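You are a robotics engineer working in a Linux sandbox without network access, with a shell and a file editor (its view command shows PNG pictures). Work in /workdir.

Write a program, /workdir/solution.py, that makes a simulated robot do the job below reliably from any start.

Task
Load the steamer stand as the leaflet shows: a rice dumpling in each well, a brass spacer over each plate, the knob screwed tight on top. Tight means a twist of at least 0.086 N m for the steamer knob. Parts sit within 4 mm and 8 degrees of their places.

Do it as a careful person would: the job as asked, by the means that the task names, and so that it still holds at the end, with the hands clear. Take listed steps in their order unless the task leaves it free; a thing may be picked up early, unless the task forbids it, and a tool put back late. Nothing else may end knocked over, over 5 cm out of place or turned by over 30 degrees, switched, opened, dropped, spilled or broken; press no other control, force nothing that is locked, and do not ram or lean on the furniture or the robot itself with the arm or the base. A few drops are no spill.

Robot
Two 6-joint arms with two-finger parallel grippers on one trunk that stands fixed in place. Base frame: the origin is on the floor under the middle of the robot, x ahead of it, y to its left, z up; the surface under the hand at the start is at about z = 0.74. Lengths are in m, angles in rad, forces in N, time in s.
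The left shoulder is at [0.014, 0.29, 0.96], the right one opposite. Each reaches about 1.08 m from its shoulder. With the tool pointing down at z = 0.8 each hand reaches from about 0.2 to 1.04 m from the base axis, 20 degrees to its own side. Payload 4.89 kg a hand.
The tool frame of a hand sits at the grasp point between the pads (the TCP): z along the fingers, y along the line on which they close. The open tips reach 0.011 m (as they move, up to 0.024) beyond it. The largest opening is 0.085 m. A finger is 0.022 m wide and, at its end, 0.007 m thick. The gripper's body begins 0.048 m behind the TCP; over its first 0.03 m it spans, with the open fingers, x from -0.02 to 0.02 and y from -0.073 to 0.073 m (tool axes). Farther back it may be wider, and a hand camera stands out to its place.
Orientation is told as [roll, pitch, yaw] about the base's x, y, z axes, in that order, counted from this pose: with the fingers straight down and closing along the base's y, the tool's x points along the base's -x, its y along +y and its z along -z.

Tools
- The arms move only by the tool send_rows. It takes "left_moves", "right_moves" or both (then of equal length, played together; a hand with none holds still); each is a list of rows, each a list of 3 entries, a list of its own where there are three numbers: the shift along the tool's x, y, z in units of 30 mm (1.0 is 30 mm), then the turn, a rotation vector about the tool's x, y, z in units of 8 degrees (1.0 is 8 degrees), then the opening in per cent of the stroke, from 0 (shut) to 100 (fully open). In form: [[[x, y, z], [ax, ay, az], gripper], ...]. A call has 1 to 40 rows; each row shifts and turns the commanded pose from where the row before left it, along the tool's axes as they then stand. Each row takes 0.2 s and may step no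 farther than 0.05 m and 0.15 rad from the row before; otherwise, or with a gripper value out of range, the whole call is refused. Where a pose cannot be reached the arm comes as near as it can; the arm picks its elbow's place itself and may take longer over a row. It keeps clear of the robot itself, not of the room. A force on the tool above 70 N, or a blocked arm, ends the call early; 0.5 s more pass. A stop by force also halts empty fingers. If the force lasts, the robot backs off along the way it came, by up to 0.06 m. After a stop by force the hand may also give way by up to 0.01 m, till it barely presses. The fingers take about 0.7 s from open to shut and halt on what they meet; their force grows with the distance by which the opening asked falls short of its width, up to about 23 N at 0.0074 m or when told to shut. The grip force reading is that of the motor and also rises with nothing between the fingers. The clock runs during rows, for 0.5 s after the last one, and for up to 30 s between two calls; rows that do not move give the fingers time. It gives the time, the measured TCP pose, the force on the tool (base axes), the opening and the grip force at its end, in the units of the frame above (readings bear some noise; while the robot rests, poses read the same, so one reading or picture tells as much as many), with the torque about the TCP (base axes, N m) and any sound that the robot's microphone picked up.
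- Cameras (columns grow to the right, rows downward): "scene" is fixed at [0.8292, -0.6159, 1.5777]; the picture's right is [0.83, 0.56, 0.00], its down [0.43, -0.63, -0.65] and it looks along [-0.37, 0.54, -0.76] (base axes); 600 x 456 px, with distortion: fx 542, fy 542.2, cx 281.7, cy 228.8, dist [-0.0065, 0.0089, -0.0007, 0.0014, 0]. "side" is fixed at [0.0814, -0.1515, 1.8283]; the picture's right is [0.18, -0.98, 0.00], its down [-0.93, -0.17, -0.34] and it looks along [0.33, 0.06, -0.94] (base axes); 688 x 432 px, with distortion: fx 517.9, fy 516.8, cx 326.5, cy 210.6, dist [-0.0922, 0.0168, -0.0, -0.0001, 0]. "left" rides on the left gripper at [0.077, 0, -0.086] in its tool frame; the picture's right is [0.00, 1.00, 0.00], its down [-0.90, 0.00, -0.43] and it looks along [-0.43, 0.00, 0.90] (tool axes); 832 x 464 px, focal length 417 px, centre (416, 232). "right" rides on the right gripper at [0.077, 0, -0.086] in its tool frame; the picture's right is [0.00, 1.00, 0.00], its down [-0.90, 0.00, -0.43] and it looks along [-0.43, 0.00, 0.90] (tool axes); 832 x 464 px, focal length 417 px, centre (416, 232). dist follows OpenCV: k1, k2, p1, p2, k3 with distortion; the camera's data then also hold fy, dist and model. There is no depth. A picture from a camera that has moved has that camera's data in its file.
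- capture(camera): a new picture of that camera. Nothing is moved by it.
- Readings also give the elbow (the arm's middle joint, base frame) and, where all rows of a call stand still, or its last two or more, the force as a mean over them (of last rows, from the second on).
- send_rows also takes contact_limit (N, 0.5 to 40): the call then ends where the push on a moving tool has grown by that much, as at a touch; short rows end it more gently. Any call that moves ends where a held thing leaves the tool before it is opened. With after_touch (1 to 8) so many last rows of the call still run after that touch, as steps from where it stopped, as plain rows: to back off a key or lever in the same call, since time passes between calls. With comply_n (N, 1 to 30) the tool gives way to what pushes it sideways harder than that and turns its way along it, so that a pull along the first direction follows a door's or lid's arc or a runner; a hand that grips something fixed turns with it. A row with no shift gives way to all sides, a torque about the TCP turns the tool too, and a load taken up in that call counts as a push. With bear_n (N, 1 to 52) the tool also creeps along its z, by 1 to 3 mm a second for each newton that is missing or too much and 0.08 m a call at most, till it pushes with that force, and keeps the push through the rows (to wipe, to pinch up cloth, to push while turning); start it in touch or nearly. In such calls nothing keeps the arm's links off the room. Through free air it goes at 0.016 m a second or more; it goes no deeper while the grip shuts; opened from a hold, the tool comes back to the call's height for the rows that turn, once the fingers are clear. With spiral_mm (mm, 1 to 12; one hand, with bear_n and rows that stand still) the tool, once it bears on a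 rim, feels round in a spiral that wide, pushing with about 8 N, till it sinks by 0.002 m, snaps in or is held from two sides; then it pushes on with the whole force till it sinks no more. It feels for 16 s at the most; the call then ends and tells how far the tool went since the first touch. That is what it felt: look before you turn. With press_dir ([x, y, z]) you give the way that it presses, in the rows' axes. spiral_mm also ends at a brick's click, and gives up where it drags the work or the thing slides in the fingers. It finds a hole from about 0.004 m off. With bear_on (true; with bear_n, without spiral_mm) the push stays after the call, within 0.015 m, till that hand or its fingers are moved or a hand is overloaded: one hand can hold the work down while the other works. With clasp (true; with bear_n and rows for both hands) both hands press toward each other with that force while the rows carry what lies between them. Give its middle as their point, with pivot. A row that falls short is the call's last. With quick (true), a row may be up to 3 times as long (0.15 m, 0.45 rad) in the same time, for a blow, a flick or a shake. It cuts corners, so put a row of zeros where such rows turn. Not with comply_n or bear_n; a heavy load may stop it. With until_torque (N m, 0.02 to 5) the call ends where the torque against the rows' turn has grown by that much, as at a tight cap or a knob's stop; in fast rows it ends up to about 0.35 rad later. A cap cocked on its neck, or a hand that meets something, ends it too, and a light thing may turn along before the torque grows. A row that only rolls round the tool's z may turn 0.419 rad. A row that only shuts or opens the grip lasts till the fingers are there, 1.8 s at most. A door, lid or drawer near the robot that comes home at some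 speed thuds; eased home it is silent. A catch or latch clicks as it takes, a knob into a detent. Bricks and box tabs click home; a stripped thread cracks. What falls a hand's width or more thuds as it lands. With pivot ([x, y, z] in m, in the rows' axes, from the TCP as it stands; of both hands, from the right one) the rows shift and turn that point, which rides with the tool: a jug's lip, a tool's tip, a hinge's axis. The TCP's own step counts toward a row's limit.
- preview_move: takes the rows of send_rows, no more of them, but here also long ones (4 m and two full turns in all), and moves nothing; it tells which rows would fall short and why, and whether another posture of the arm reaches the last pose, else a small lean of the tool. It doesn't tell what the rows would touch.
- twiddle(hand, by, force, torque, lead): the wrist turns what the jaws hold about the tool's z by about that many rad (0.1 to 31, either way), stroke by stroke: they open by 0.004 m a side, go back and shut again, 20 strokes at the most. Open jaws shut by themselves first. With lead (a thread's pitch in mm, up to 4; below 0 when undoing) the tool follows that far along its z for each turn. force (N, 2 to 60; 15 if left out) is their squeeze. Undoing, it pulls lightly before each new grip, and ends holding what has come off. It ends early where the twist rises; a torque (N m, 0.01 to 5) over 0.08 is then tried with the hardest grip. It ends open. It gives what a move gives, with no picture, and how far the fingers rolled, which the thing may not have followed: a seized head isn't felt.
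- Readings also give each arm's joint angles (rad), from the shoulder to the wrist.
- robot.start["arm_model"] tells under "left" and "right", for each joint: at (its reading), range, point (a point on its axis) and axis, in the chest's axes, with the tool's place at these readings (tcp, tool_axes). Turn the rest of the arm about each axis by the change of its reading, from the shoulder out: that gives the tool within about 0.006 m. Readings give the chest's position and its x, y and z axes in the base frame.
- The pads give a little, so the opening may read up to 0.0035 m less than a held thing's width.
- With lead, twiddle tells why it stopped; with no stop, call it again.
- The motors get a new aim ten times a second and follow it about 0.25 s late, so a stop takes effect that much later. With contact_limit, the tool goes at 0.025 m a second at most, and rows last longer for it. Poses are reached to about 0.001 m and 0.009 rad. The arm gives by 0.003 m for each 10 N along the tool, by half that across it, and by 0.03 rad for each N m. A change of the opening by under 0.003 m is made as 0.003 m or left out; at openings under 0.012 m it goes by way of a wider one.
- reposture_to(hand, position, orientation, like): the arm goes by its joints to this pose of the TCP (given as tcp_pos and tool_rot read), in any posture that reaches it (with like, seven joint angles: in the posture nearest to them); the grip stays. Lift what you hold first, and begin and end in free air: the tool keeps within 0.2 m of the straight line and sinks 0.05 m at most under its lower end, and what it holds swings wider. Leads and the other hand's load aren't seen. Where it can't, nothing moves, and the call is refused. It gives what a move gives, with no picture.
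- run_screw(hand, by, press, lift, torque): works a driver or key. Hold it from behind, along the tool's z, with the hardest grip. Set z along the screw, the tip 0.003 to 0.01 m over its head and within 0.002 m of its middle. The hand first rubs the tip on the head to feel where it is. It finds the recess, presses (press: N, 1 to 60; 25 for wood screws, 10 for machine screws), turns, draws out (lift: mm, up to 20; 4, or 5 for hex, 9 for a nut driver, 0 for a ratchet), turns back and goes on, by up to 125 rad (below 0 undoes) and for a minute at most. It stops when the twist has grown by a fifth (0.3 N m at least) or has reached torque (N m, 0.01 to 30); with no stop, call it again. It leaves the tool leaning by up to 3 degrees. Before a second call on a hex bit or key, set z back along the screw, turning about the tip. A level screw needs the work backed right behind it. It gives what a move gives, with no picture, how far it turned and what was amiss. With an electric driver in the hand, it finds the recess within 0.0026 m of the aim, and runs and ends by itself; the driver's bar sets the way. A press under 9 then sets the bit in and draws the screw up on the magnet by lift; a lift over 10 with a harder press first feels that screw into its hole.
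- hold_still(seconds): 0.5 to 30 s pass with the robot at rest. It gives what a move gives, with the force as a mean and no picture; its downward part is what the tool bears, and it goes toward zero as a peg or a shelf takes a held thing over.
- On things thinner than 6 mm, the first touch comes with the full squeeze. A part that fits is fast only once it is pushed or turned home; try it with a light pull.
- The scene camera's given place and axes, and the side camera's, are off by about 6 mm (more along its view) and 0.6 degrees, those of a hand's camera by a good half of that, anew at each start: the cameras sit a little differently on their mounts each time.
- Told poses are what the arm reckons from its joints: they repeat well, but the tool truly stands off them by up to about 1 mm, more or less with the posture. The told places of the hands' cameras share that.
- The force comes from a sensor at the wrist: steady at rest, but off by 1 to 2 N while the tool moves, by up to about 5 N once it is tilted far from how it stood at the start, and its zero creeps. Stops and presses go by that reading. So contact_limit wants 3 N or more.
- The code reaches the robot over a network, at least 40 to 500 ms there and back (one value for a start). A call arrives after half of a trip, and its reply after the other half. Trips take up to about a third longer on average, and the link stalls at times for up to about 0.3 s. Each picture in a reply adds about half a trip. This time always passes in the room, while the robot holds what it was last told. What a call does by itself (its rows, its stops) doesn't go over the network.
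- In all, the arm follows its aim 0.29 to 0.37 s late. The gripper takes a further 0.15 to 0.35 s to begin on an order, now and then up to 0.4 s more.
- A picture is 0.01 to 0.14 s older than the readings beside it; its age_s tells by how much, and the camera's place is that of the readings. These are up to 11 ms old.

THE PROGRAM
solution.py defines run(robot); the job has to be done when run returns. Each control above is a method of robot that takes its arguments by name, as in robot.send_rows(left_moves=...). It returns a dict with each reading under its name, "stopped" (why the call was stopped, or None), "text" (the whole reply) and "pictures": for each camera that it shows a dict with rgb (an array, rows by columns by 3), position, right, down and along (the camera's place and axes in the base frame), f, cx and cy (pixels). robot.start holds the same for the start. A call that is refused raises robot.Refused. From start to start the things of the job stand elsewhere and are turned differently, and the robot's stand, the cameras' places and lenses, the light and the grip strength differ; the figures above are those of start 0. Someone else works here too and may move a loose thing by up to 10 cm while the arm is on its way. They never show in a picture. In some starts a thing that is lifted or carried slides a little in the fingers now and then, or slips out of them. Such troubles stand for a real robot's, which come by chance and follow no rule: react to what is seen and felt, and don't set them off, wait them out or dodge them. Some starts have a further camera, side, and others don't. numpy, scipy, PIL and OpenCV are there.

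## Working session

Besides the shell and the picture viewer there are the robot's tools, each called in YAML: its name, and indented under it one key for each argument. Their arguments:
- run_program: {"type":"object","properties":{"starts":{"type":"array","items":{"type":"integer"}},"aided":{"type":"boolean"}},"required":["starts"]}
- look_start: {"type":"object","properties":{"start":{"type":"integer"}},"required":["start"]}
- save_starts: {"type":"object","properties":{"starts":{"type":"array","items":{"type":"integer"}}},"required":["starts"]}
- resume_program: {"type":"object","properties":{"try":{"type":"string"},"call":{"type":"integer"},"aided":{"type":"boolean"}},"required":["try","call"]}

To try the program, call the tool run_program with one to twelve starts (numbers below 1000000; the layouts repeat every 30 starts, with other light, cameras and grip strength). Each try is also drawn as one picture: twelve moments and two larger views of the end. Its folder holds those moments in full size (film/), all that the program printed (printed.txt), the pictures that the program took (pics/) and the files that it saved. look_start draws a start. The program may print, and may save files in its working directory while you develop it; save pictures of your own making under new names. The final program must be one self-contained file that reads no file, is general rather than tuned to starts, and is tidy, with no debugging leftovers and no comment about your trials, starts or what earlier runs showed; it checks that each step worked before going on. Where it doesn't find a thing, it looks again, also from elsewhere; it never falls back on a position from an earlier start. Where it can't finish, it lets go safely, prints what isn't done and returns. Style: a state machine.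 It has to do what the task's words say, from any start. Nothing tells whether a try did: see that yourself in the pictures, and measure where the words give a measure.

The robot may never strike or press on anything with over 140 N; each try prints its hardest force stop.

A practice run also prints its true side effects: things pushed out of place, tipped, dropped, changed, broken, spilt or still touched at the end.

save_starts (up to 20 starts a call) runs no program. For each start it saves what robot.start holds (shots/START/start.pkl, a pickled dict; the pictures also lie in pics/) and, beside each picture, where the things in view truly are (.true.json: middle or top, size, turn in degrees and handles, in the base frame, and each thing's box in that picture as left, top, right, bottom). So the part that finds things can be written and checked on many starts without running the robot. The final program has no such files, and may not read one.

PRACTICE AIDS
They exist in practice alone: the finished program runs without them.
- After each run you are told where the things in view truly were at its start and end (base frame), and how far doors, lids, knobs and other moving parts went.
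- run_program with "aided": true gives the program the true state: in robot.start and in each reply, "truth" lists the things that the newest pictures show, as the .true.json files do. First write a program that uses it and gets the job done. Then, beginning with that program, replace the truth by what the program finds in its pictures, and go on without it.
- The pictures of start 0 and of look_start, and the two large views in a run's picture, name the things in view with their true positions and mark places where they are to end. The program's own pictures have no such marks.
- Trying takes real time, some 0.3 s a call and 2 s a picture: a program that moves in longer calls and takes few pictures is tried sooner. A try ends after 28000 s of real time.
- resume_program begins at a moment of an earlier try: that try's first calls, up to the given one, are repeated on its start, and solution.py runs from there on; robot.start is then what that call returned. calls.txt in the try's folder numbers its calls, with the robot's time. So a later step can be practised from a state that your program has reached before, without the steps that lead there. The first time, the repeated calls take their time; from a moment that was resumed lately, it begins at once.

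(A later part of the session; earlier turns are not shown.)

```bash
cd /workdir; ls; ls runs | tail -8; cat runs/035_start21/log.txt | head -300
```

```text
dev
pics
runs
shots
solution.py
src
start0
view
034_start17
034_start8
035_start18
035_start19
035_start20
035_start21
035_start22
035_start24
find_stand [plate of tier 1] t=0 call=0 cpu=1
seek_stack [plate of tier 1] t=0 call=0 cpu=1
    #1 t=2.1 r [ 449.8 -559.8 1080.3] w=85.3 g=0.0 Fz=-0.3 
    #3 t=3.9 l [ 523.4  149.9 1051.1] w=85.3 g=0.1 Fz=1.2 
    #4 look left yaw=0
      detect stand 0.89@0.373,0.054
    #6 t=8.5 l [333.6  54.7 970.2] w=85.3 g=0.1 Fz=1.2 
    #7 look left yaw=-0
      fit stand m=0.86 sh=1.00 sp=0 p=[373.1  55.3 739.5] lean=0.3 err=[-1.1 -1.4  0. ] tilt=0 OK
      fit rod m=0.75 sh=1.00 sp=0 p=[372.7  55.9 898.3] lean=0.0  OK
      top [373.1  55.3 740. ] yaw=1.8 err=[-0.9 -1.7  0.5] tilt=0
survey_leaflet [plate of tier 1] t=8.5 call=7 cpu=3
    #9 t=11.0 l [ 457.    55.1 1049.3] w=85.3 g=0.1 Fz=0.7 
    #10 look left yaw=0
      leaflet [268.  -0.   0.]
find_part [plate of tier 1] t=11.0 call=10 cpu=3
    #12 t=14.2 l [ 357.   325.8 1050.3] w=85.3 g=0.1 Fz=1.1 
    #13 look left yaw=-0
      detect plate 0.80@0.308,0.421 0.75@0.503,0.415 0.74@0.297,0.251
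calibrate [plate of tier 1] t=14.2 call=13 cpu=5
    #15 t=18.7 l [516.6 419.  959.7] w=85.3 g=0.0 Fz=1.0 
    #16 look left yaw=17
      fit plate m=0.92 sh=1.00 sp=18 p=[502.4 413.6 747.8] lean=0.7 err=[-1.7 -1.5 -0.2] tilt=0 dyaw=-0.2 OK
    #18 t=22.4 l [492.1 338.  961.3] w=85.3 g=0.0 Fz=0.3 
    #19 look left yaw=82
      fit plate m=0.87 sh=1.00 sp=18 p=[504.  413.9 747.2] lean=0.2 err=[-0.1 -1.1 -0.8] tilt=0 dyaw=-0.3 OK
    #21 t=25.9 l [518.7 402.6 960.4] w=85.3 g=0.1 Fz=0.4 
    #22 look left yaw=-218
      fit plate m=0.89 sh=1.00 sp=18 p=[504.7 414.8 747.8] lean=0.3 err=[ 0.6 -0.3 -0.2] tilt=0 dyaw=-0.3 OK
    #24 t=32.6 l [450.9 472.6 960.6] w=85.3 g=0.1 Fz=0.9 
    #25 look left yaw=-48
      fit plate m=0.85 sh=1.00 sp=18 p=[501.9 414.8 747.8] lean=0.3 err=[-2.1 -0.1 -0.2] tilt=0 dyaw=-0.2 OK
      mount [ 0.7  1.9 -0.2  2.3  0.5  1.5]
find_part [plate of tier 1] t=32.6 call=25 cpu=6
    #27 t=35.9 l [ 373.3  363.  1050.8] w=85.3 g=0.1 Fz=0.2 
    #28 look left yaw=0
      detect plate 0.80@0.503,0.415 0.79@0.298,0.252 0.78@0.309,0.421
plan [plate of tier 1] t=35.9 call=28 cpu=7
      grasp p=[498.3 413.2 787.1] yaw=20 twist=5 well=None seat_yaw=-30 gap=30.0
pick [plate of tier 1] t=35.9 call=30 cpu=7
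    #31 t=41.4 l [497.8 412.1 831.2] w=42.5 g=0.0 Fz=-0.1 
    #32 look left yaw=20
      fit plate m=0.87 sh=0.82 sp=15 p=[503.6 414.8 748.2] lean=0.2 err=[-0.4 -0.2  0.2] tilt=0 dyaw=-0.4 OK
    #33 t=43.0 l [498.9 413.5 815.2] w=42.5 g=0.1 Fz=0.3 
    #34 t=45.2 l [498.9 413.  786.9] w=42.5 g=0.2 Fz=-0.4 contact_limit=3.5 
    #35 t=46.7 l [498.8 413.  786.9] w=22.3 g=20.8 Fz=0.7 
carry [plate of tier 1] t=46.7 call=35 cpu=7
    #36 t=48.6 l [498.5 412.8 833.6] w=22.3 g=20.8 Fz=-2.0 
    #37 t=52.7 l [300.9  70.8 964.5] w=22.0 g=21.2 Fz=-2.0 
aim [plate of tier 1] t=52.7 call=37 cpu=7
    #38 look left yaw=-12
      fit plate m=0.66 sh=1.00 sp=12 p=[306.   69.3 920.6] lean=2.6 err=[-0.6  0.5  0.6] tilt=2 dyaw=0.1 OK
      held [22.3 -0.  38.9] moved [ 0.8 -0.2 -5.4] [-0.9 -2.5 -5.3] err=[-0.6  0.5  0.6] tilt=2 dyaw=0.1
    #39 t=55.7 l [318.1 106.7 963.3] w=22.0 g=21.2 Fz=-1.4 
    #40 look left yaw=-42
      fit plate m=0.70 sh=1.00 sp=13 p=[322.2 102.2 919.6] lean=2.8 err=[-0.2 -0.3  0.6] tilt=2 dyaw=-0.0 OK
      held [22.3  0.  39.1] moved [ 0.2 -0.  -0.1] [ 0.  -0.1  0.1] err=[-0.2 -0.3  0.6] tilt=2 dyaw=-0.0
      fit stand m=1.00 sh=0.07 sp=0 p=[374.2  56.3 739.8] lean=0.0 err=[ 0.2 -0.7  0.3] tilt=0 no
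      fit stand m=0.90 sh=0.07 sp=0 p=[374.   55.7 740.1] lean=0.0 err=[ 0.  -1.2  0.6] tilt=0 no
    #42 t=58.7 l [288.  -13.6 963. ] w=22.0 g=20.4 Fz=-1.3 
    #43 look left yaw=-43
      fit plate m=0.70 sh=1.00 sp=13 p=[291.5 -18.1 918.8] lean=2.8 err=[ 0.1 -0.5 -0.2] tilt=2 dyaw=-0.5 OK
      held [22.2  0.1 39.1] moved [ 0. -0. -0.] [-0.   0.  -0.1] err=[ 0.1 -0.5 -0.2] tilt=2 dyaw=-0.5
      fit stand m=0.87 sh=0.36 sp=0 p=[374.   56.3 740.2] lean=0.1 err=[ 0.2 -0.6  0.7] tilt=0 OK
      top [374.   56.3 740.1] yaw=6.3 err=[ 0.1 -0.6  0.6] tilt=0
thread [plate of tier 1] t=58.7 call=43 cpu=9
    #44 t=61.7 l [371.   58.7 957.9] w=22.0 g=21.2 Fz=-2.1 
    #45 t=63.0 l [370.8  58.7 947.9] w=22.0 g=20.6 Fz=-0.6 
    #46 t=64.9 l [371.7  58.9 931.3] w=22.0 g=21.0 Fz=-0.7 contact_limit=4 
    #47 t=71.8 l [372.9  58.1 796.4] w=22.0 g=20.7 Fz=0.1 contact_limit=5 {'stopped': "stopped in row 29 (left hand): TOUCH; the commanded pose now lies on the row's line, as far along as the tool got"}
    #49 t=73.5 l [372.9  58.1 796.5] w=35.6 g=0.1 Fz=0.1 
    #50 t=75.3 l [339.3  79.9 853.9] w=35.6 g=0.0 Fz=-1.0 
check_rod [plate of tier 1] t=75.3 call=50 cpu=9
    #51 look left yaw=-33
      fit plate m=0.76 sh=0.96 sp=18 p=[375.5  55.6 752.4] lean=0.1 err=[-0.5 -0.3  0.4] tilt=0 dyaw=0.3 OK
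      top [375.6  55.6 752.3] yaw=94.3 err=[-0.4 -0.4  0.3] tilt=0 dyaw=0.3
find_part [dumpling of tier 1] t=75.3 call=51 cpu=9
    #52 t=80.1 l [ 449.9  560.7 1078.7] w=35.6 g=0.0 Fz=0.9 
    #54 t=84.6 r [378.7  55.2 968.6] w=85.3 g=0.1 Fz=-0.3 
    #55 look right yaw=0
      fit plate m=0.88 sh=1.00 sp=18 p=[375.3  51.8 757.1] lean=0.3 err=[-0.8 -4.2  5.1] tilt=0 dyaw=0.0 OK
      top [375.3  51.8 752. ] yaw=94.0 err=[-0.7 -4.2  0. ] tilt=0 dyaw=0.0
calibrate [dumpling of tier 1] t=84.6 call=55 cpu=10
    #57 t=87.5 r [385.2  61.5 961.3] w=85.3 g=0.0 Fz=0.3 
    #58 look right yaw=42
      fit plate m=0.91 sh=1.00 sp=18 p=[378.2  51.7 757.1] lean=0.3 err=[ 2.1 -4.3  5.1] tilt=0 dyaw=0.0 OK
    #60 t=91.2 r [398.8 -21.5 961.1] w=85.3 g=0.2 Fz=0.3 
    #61 look right yaw=-252
      fit plate m=0.78 sh=1.00 sp=18 p=[381.2  52.8 756.1] lean=0.3 err=[ 5.2 -3.2  4.1] tilt=0 dyaw=0.1 OK
    #63 t=94.6 r [393.2  47.6 960.8] w=85.3 g=0.0 Fz=0.8 
    #64 look right yaw=-192
      fit plate m=0.91 sh=1.00 sp=17 p=[380.1  58.1 756.9] lean=0.2 err=[4.1 2.1 4.9] tilt=0 dyaw=0.1 OK
    #66 t=100.2 r [237.3 -19.2 962.7] w=85.3 g=0.1 Fz=0.8 
    #67 look right yaw=27
      fit plate m=0.81 sh=1.00 sp=16 p=[374.9  50.4 755. ] lean=0.3 err=[-1.2 -5.6  3. ] tilt=0 dyaw=0.0 OK
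    #69 t=103.3 r [302.1  81.7 960.8] w=85.3 g=0.1 Fz=0.4 
    #70 look right yaw=-22
      fit plate m=0.85 sh=1.00 sp=18 p=[372.6  53.4 756.3] lean=0.4 err=[-3.5 -2.6  4.3] tilt=0 dyaw=0.1 OK
      mount [ 3.4  1.1  4.8 -0.3 -0.2 -0.5]
    #72 t=106.6 r [ 354.6 -214.1 1049.9] w=85.3 g=0.0 Fz=-0.7 
    #73 look right yaw=-0
    #75 t=108.6 r [ 394.  -175.7 1050.6] w=85.3 g=0.0 Fz=-0.2 
    #76 look right yaw=-0
      detect dumpling 1.00@0.509,-0.176 1.00@0.440,-0.248 1.00@0.434,-0.182 1.00@0.510,-0.249 1.00@0.371,-0.248 1.00@0.371,-0.103 1.00@0.371,-0.175 1.00@0.536,-0.103 0.92@0.433,-0.075
      detect spacer 0.97@0.292,-0.090 0.92@0.293,-0.145 0.75@0.279,-0.192
      detect knob 0.92@0.315,-0.260 0.60@0.295,-0.146
plan [dumpling of tier 1] t=108.6 call=76 cpu=14
      grasp p=[ 366.7 -177.1  774.1] yaw=20 twist=2 well=1 seat_yaw=44 gap=10.2
pick [dumpling of tier 1] t=108.6 call=78 cpu=15
    #79 t=116.7 r [ 365.2 -177.2  819.4] w=47.2 g=0.1 Fz=0.7 
    #80 look right yaw=20
      fit dumpling m=1.00 sh=1.00 sp=0 p=[ 371.9 -175.5  744.8] lean=0.0 err=[ 1.9 -0.5  1.3] tilt=0 OK
    #81 t=118.3 r [ 365.9 -176.6  802.2] w=47.2 g=0.0 Fz=1.0 
    #82 t=120.4 r [ 367.4 -176.6  774.6] w=47.2 g=0.0 Fz=1.0 contact_limit=3.5 
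    #83 t=121.9 r [ 367.4 -176.6  774.6] w=35.6 g=0.8 Fz=1.2 
    #84 still g=0.9 T=0.03 
    #85 still g=0.5 T=0.01 
    #86 still g=0.9 T=0.02 
    #87 still g=0.8 T=0.02 
    #88 still g=1.4 T=0.02 
carry [dumpling of tier 1] t=128.0 call=88 cpu=15
    #89 t=130.0 r [ 367.4 -176.6  822.1] w=35.6 g=0.7 Fz=0.1 
    #90 t=133.3 r [335.8  25.9 954.4] w=35.3 g=0.0 Fz=0.9 
aim [dumpling of tier 1] t=133.3 call=90 cpu=16
    #91 still g=0.0 T=0.04 
    #92 still g=0.0 T=0.04 
    #93 still g=0.0 T=0.03 
    #94 still g=0.0 T=0.03 
    #95 still g=0.1 T=0.04 
    #96 still g=0.1 T=0.02 
    #97 look right yaw=44
      fit dumpling m=0.37 sh=0.64 sp=0 p=[342.   28.  928.2] lean=2.5 err=[-28.8 130.9 184.7] tilt=0 no
  !! Trouble the fingers do not hold the part
recover [dumpling of tier 1] t=140.6 call=97 cpu=16
    #98 still g=0.0 T=0.03 
    #99 still g=0.0 T=0.02 
    #100 still g=0.0 T=0.04 
    #101 still g=0.2 T=0.02 
    #102 still g=0.0 T=0.03 
    #103 still g=0.1 T=0.02 
    #104 look right yaw=44
      fit dumpling m=0.34 sh=0.64 sp=0 p=[341.4  27.8 928.1] lean=1.4 err=[-29.  130.9 184.6] tilt=0 no
    #105 t=150.3 r [336.   25.5 954.3] w=47.2 g=0.2 Fz=0.7 
    #107 t=151.9 r [335.9  25.4 961.4] w=47.2 g=0.1 Fz=0.8 
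find_part [dumpling of tier 1] t=151.9 call=107 cpu=16
strays [dumpling of tier 1] t=151.9 call=107 cpu=16
    #109 t=154.0 r [377.7  54.6 970.1] w=85.3 g=0.1 Fz=0.0 
    #110 look right yaw=44
      fit plate m=0.86 sh=1.00 sp=18 p=[377.2  55.3 752.4] lean=0.3 err=[ 1.1 -0.7  0.4] tilt=0 dyaw=0.1 OK
      top [377.2  55.3 752.2] yaw=94.1 err=[ 1.1 -0.7  0.2] tilt=0 dyaw=0.1
      detect dumpling 0.98@0.509,-0.176 0.98@0.433,-0.181 0.95@0.431,-0.075 0.92@0.536,-0.103 0.88@0.370,-0.103
      fallen dumpling 0.81@0.431,-0.175 0.80@0.503,-0.169 0.72@0.428,-0.070
    #112 t=170.7 r [ 393.3 -175.  1050.4] w=85.3 g=0.1 Fz=-0.4 
    #113 look right yaw=-0
      detect dumpling 1.00@0.509,-0.176 1.00@0.510,-0.249 1.00@0.371,-0.104 1.00@0.434,-0.182 1.00@0.440,-0.248 1.00@0.536,-0.103 0.98@0.371,-0.249 0.94@0.352,-0.172 0.91@0.433,-0.075
      detect spacer 0.98@0.292,-0.089 0.80@0.279,-0.192 0.75@0.293,-0.146
      detect knob 0.92@0.315,-0.260
plan [dumpling of tier 1] t=170.7 call=113 cpu=33
      grasp p=[ 367.5 -105.7  773.6] yaw=30 twist=2 well=1 seat_yaw=44 gap=13.5
pick [dumpling of tier 1] t=170.7 call=115 cpu=34
    #116 t=179.3 r [ 366.1 -106.1  818.5] w=47.2 g=0.0 Fz=1.1 
    #117 look right yaw=30
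      fit dumpling m=1.00 sh=1.00 sp=0 p=[ 372.  -103.2  744.4] lean=0.0 err=[ 2.  -0.2  0.9] tilt=0 OK
    #118 t=180.9 r [ 367.3 -105.   802. ] w=47.2 g=0.0 Fz=0.9 
    #119 t=183.0 r [ 366.8 -104.5  774.3] w=47.2 g=0.1 Fz=0.8 contact_limit=3.5 
    #120 t=184.5 r [ 366.9 -104.6  774.3] w=35.6 g=1.3 Fz=1.2 
    #121 still g=0.7 T=0.01 
    #122 still g=1.4 T=0.02 
    #123 still g=0.7 T=0.0 
    #124 still g=0.4 T=0.01 
    #125 still g=1.0 T=0.01 
carry [dumpling of tier 1] t=190.6 call=125 cpu=35
    #126 t=192.5 r [ 366.4 -107.   821.8] w=35.6 g=0.8 Fz=-0.2 
    #127 t=195.5 r [337.   29.1 954.4] w=35.6 g=0.8 Fz=0.8 
aim [dumpling of tier 1] t=195.5 call=127 cpu=35
    #128 look right yaw=44
      fit plate m=0.87 sh=0.93 sp=17 p=[376.7  55.3 752.6] lean=0.2 err=[ 0.7 -0.6  0.6] tilt=0 dyaw=0.0 OK
      top [376.8  55.4 752.4] yaw=94.0 err=[ 0.8 -0.6  0.4] tilt=0 dyaw=0.0
set_dumpling [dumpling of tier 1] t=195.5 call=128 cpu=35
    #129 t=197.9 r [337.9  28.7 824.9] w=35.6 g=0.6 Fz=0.4 
    #130 look right yaw=44
      fit plate m=0.86 sh=0.51 sp=12 p=[377.1  55.  752.8] lean=0.2 err=[ 1.1 -1.   0.7] tilt=0 dyaw=-0.1 OK
      top [377.2  55.  752.6] yaw=93.9 err=[ 1.1 -0.9  0.6] tilt=0 dyaw=-0.1
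    #131 t=201.2 r [337.4  28.4 790.4] w=35.6 g=0.3 Fz=0.9 contact_limit=3 
    #132 t=202.7 r [337.5  28.2 790.2] w=44.6 g=0.1 Fz=1.3 
    #133 t=204.2 r [337.2  27.9 830.4] w=44.6 g=0.1 Fz=0.3 
check_wells [dumpling of tier 1] t=204.2 call=133 cpu=35
    #135 t=207.2 r [379.6  58.8 970.3] w=85.0 g=0.1 Fz=-0.1 
    #136 look right yaw=44
      fit plate m=0.86 sh=1.00 sp=18 p=[377.1  55.2 752.7] lean=0.4 err=[ 1.  -0.8  0.7] tilt=0 dyaw=0.0 OK
      top [377.1  55.2 752.4] yaw=94.0 err=[ 1.1 -0.8  0.4] tilt=0 dyaw=0.0
      fit dumpling m=0.28 sh=1.00 sp=0 p=[381.7  89.8 754.9] lean=0.0 err=[41.7 58.8  0.4] tilt=1 no
      fit dumpling m=1.00 sh=1.00 sp=0 p=[341.3  30.6 755.1] lean=0.0 err=[ 1.3 -0.4  0.6] tilt=1 OK
      fit dumpling m=0.38 sh=1.00 sp=0 p=[410.2  43.9 755. ] lean=0.0 err=[70.2 12.9  0.5] tilt=1 no
      wells {1: array([-0.6, -0.8,  0.3])} last 1 44
find_part [dumpling of tier 1] t=207.2 call=136 cpu=35
    #138 t=210.2 r [ 394.2 -176.1 1050.1] w=85.0 g=0.0 Fz=-0.9 
    #139 look right yaw=-0
      detect dumpling 1.00@0.440,-0.249 1.00@0.510,-0.249 1.00@0.371,-0.249 1.00@0.434,-0.182 1.00@0.509,-0.176 1.00@0.536,-0.103 0.98@0.352,-0.172 0.91@0.433,-0.075
      detect spacer 0.97@0.292,-0.090 0.88@0.292,-0.145 0.87@0.279,-0.193
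      detect knob 0.93@0.315,-0.260
plan [dumpling of tier 1] t=210.2 call=139 cpu=39
      grasp p=[ 505.1 -177.1  773.6] yaw=10 twist=-4 well=2 seat_yaw=134 gap=12.5
pick [dumpling of tier 1] t=210.2 call=141 cpu=40
    #142 t=218.2 r [ 504.2 -175.6  818.7] w=47.5 g=0.1 Fz=1.1 
    #143 look right yaw=10
      fit dumpling m=1.00 sh=1.00 sp=0 p=[ 510.  -175.7  744.4] lean=0.0 err=[ 2.  -0.7  0.9] tilt=0 OK
    #144 t=219.7 r [ 504.6 -176.4  802.1] w=47.5 g=0.0 Fz=1.2 
    #145 t=221.8 r [ 504.6 -175.9  773.5] w=47.5 g=0.0 Fz=1.2 contact_limit=3.5 
    #146 t=223.3 r [ 504.5 -175.9  773.5] w=35.6 g=1.5 Fz=1.4 
    #147 still g=1.2 T=0.01 
    #148 still g=0.7 T=0.02 
    #149 still g=1.2 T=0.0 
    #150 still g=1.6 T=0.01 
    #151 still g=1.5 T=0.01 
carry [dumpling of tier 1] t=229.4 call=151 cpu=40
    #152 t=231.3 r [ 495.8 -175.6  820.4] w=35.6 g=1.2 Fz=0.1 
    #153 t=237.7 r [416.3  33.6 954. ] w=35.6 g=0.8 Fz=-0.1 
aim [dumpling of tier 1] t=237.7 call=153 cpu=40
    #154 look right yaw=-226
      fit plate m=0.84 sh=0.94 sp=17 p=[376.9  55.4 752.6] lean=0.0 err=[ 0.9 -0.6  0.6] tilt=0 dyaw=0.1 OK
      top [376.9  55.5 752.4] yaw=94.1 err=[ 0.9 -0.5  0.4] tilt=0 dyaw=0.1
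set_dumpling [dumpling of tier 1] t=237.7 call=154 cpu=40
    #155 t=240.1 r [417.8  33.6 824.4] w=35.6 g=1.2 Fz=0.2 
    #156 look right yaw=-226
      fit plate m=0.75 sh=0.52 sp=8 p=[377.2  55.7 752.6] lean=0.1 err=[ 1.2 -0.3  0.6] tilt=0 dyaw=-0.1 OK
      top [377.1  55.7 752.5] yaw=93.9 err=[ 1.1 -0.3  0.5] tilt=0 dyaw=-0.1
    #157 t=243.3 r [418.5  33.  789.9] w=35.6 g=1.4 Fz=0.0 contact_limit=3 
    #158 t=244.8 r [418.6  33.  789.9] w=44.3 g=0.2 Fz=0.1 
    #159 t=246.4 r [418.6  32.9 830.1] w=44.3 g=0.1 Fz=-0.3 
check_wells [dumpling of tier 1] t=246.4 call=159 cpu=40
    #161 t=249.3 r [373.9  59.  970.7] w=85.3 g=0.0 Fz=0.8 
    #162 look right yaw=-237
      fit plate m=0.81 sh=1.00 sp=18 p=[377.3  55.6 752.2] lean=0.4 err=[ 1.2 -0.4  0.2] tilt=0 dyaw=0.0 OK
      top [377.2  55.6 752.1] yaw=94.0 err=[ 1.2 -0.4  0.1] tilt=0 dyaw=0.0
      fit dumpling m=0.36 sh=1.00 sp=0 p=[384.   94.2 754.7] lean=0.0 err=[-33.   56.2  -0.8] tilt=4 no
      fit dumpling m=1.00 sh=1.00 sp=0 p=[341.1  31.2 754.7] lean=0.0 err=[1.1 0.2 0.2] tilt=1 OK
      fit dumpling m=0.91 sh=1.00 sp=0 p=[418.2  37.8 754.7] lean=0.0 err=[ 1.2 -0.2 -0.8] tilt=4 OK
      wells {1: array([-0.9, -0.7,  0.2]), 2: array([2.8, 0.8, 0.1])} last 2 134
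find_part [dumpling of tier 1] t=249.3 call=162 cpu=41
    #164 t=254.4 r [ 393.9 -175.2 1050.6] w=85.3 g=0.1 Fz=-0.5 
    #165 look right yaw=-0
      detect dumpling 1.00@0.510,-0.249 1.00@0.371,-0.249 1.00@0.352,-0.172 1.00@0.440,-0.249 1.00@0.536,-0.103 1.00@0.434,-0.182 0.92@0.433,-0.075
      detect spacer 0.97@0.292,-0.090 0.90@0.293,-0.146 0.80@0.279,-0.192
      detect knob 0.91@0.315,-0.260 0.56@0.296,-0.145
plan [dumpling of tier 1] t=254.4 call=165 cpu=44
      grasp p=[ 435.9 -249.3  773.4] yaw=10 twist=5 well=0 seat_yaw=-66 gap=11.1
pick [dumpling of tier 1] t=254.4 call=167 cpu=45
    #168 t=261.9 r [ 435.2 -249.2  819.7] w=47.2 g=0.1 Fz=1.1 
    #169 look right yaw=10
      fit dumpling m=1.00 sh=1.00 sp=0 p=[ 441.1 -247.4  744.2] lean=0.0 err=[ 2.1 -0.4  0.7] tilt=0 OK
    #170 t=263.5 r [ 435.9 -247.7  801.8] w=47.2 g=0.1 Fz=0.7 
    #171 t=265.9 r [ 436.  -247.8  773.4] w=47.2 g=0.0 Fz=1.0 contact_limit=3.5 
    #172 t=267.5 r [ 436.1 -247.8  773.6] w=36.0 g=1.3 Fz=1.6 
    #173 still g=0.0 T=0.02 
    #174 still g=0.7 T=0.01 
    #175 still g=0.1 T=0.02 
    #176 still g=0.1 T=0.02 
    #177 still g=0.8 T=0.02 
    #178 t=275.0 r [ 436.2 -247.8  774. ] w=41.8 g=0.0 Fz=1.2 
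    #179 t=276.6 r [ 436.2 -247.9  774.1] w=35.3 g=1.1 Fz=1.3 
    #180 still g=0.8 T=0.01 
    #181 still g=1.1 T=0.01 
    #182 still g=1.8 T=0.01 
    #183 still g=1.1 T=0.02 
    #184 still g=1.0 T=0.01 
carry [dumpling of tier 1] t=282.7 call=184 cpu=45
    #185 t=284.6 r [ 436.2 -245.3  820.4] w=35.3 g=1.3 Fz=0.1 
    #186 t=289.5 r [372.9 102.  956.8] w=35.3 g=1.4 Fz=0.2 
aim [dumpling of tier 1] t=289.5 call=186 cpu=45
    #187 look right yaw=-66
      fit plate m=0.86 sh=0.94 sp=17 p=[376.9  55.7 752.8] lean=0.5 err=[ 0.8 -0.4  0.8] tilt=0 dyaw=0.2 OK
      top [376.9  55.6 752.5] yaw=94.2 err=[ 0.8 -0.5  0.5] tilt=0 dyaw=0.2
set_dumpling [dumpling of tier 1] t=289.5 call=187 cpu=45
    #188 t=291.9 r [371.6 102.  825.3] w=35.3 g=1.4 Fz=1.0 
    #189 look right yaw=-66
      fit plate m=0.85 sh=0.52 sp=10 p=[376.6  55.3 752.7] lean=0.4 err=[ 0.5 -0.7  0.7] tilt=0 dyaw=0.3 OK
      top [376.6  55.3 752.6] yaw=94.3 err=[ 0.5 -0.7  0.6] tilt=0 dyaw=0.3
    #190 t=295.1 r [371.1 102.9 789.8] w=35.3 g=1.8 Fz=0.6 contact_limit=3 
    #191 t=296.7 r [371.1 102.9 789.7] w=43.9 g=0.1 Fz=0.9 
    #192 t=298.2 r [370.4 102.6 829.7] w=43.9 g=0.1 Fz=0.3 
check_wells [dumpling of tier 1] t=298.2 call=192 cpu=45
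    #194 t=301.3 r [378.9  53.7 971.9] w=85.3 g=0.1 Fz=-0.6 
    #195 look right yaw=-39
      fit plate m=0.86 sh=1.00 sp=18 p=[376.9  55.2 752.3] lean=0.4 err=[ 0.8 -0.8  0.3] tilt=0 dyaw=0.0 OK
      top [376.9  55.2 752.2] yaw=94.0 err=[ 0.9 -0.8  0.2] tilt=0 dyaw=0.0
      fit dumpling m=0.95 sh=1.00 sp=0 p=[375.9  99.6 754.7] lean=0.0 err=[ 0.9 -0.4 -0.8] tilt=4 OK
      fit dumpling m=0.78 sh=1.00 sp=0 p=[341.1  30.4 754.5] lean=0.0 err=[ 1.1 -0.6 -0. ] tilt=1 OK
      fit dumpling m=0.78 sh=1.00 sp=0 p=[418.5  36.6 754.8] lean=0.0 err=[ 1.5 -1.4 -0.7] tilt=4 OK
      wells {0: array([2., 2., 0.]), 1: array([-0.6, -1. , -0.1]), 2: array([ 3.4,  0.1, -0. ])} last 0 -66
plan [dumpling of tier 1] t=301.3 call=195 cpu=45
      grasp p=[422.4  34.4 789.9] yaw=-210 twist=117 well=2 seat_yaw=134 gap=8.2
pick [dumpling of tier 1] t=301.3 call=197 cpu=45
    #198 t=309.3 r [420.9  34.8 834.6] w=47.2 g=0.0 Fz=0.1 
    #199 look right yaw=-210
      fit dumpling m=0.88 sh=1.00 sp=0 p=[416.5  38.4 754.9] lean=0.0 err=[-0.5  0.4 -0.6] tilt=4 OK
    #200 t=310.8 r [420.5  36.7 817.9] w=47.2 g=0.1 Fz=0.0 
    #201 t=313.0 r [419.6  36.  790.3] w=47.2 g=0.1 Fz=0.3 contact_limit=3.5 
    #202 t=314.5 r [419.6  36.  790.3] w=35.6 g=0.6 Fz=0.4 
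    #203 still g=0.1 T=0.03 
```

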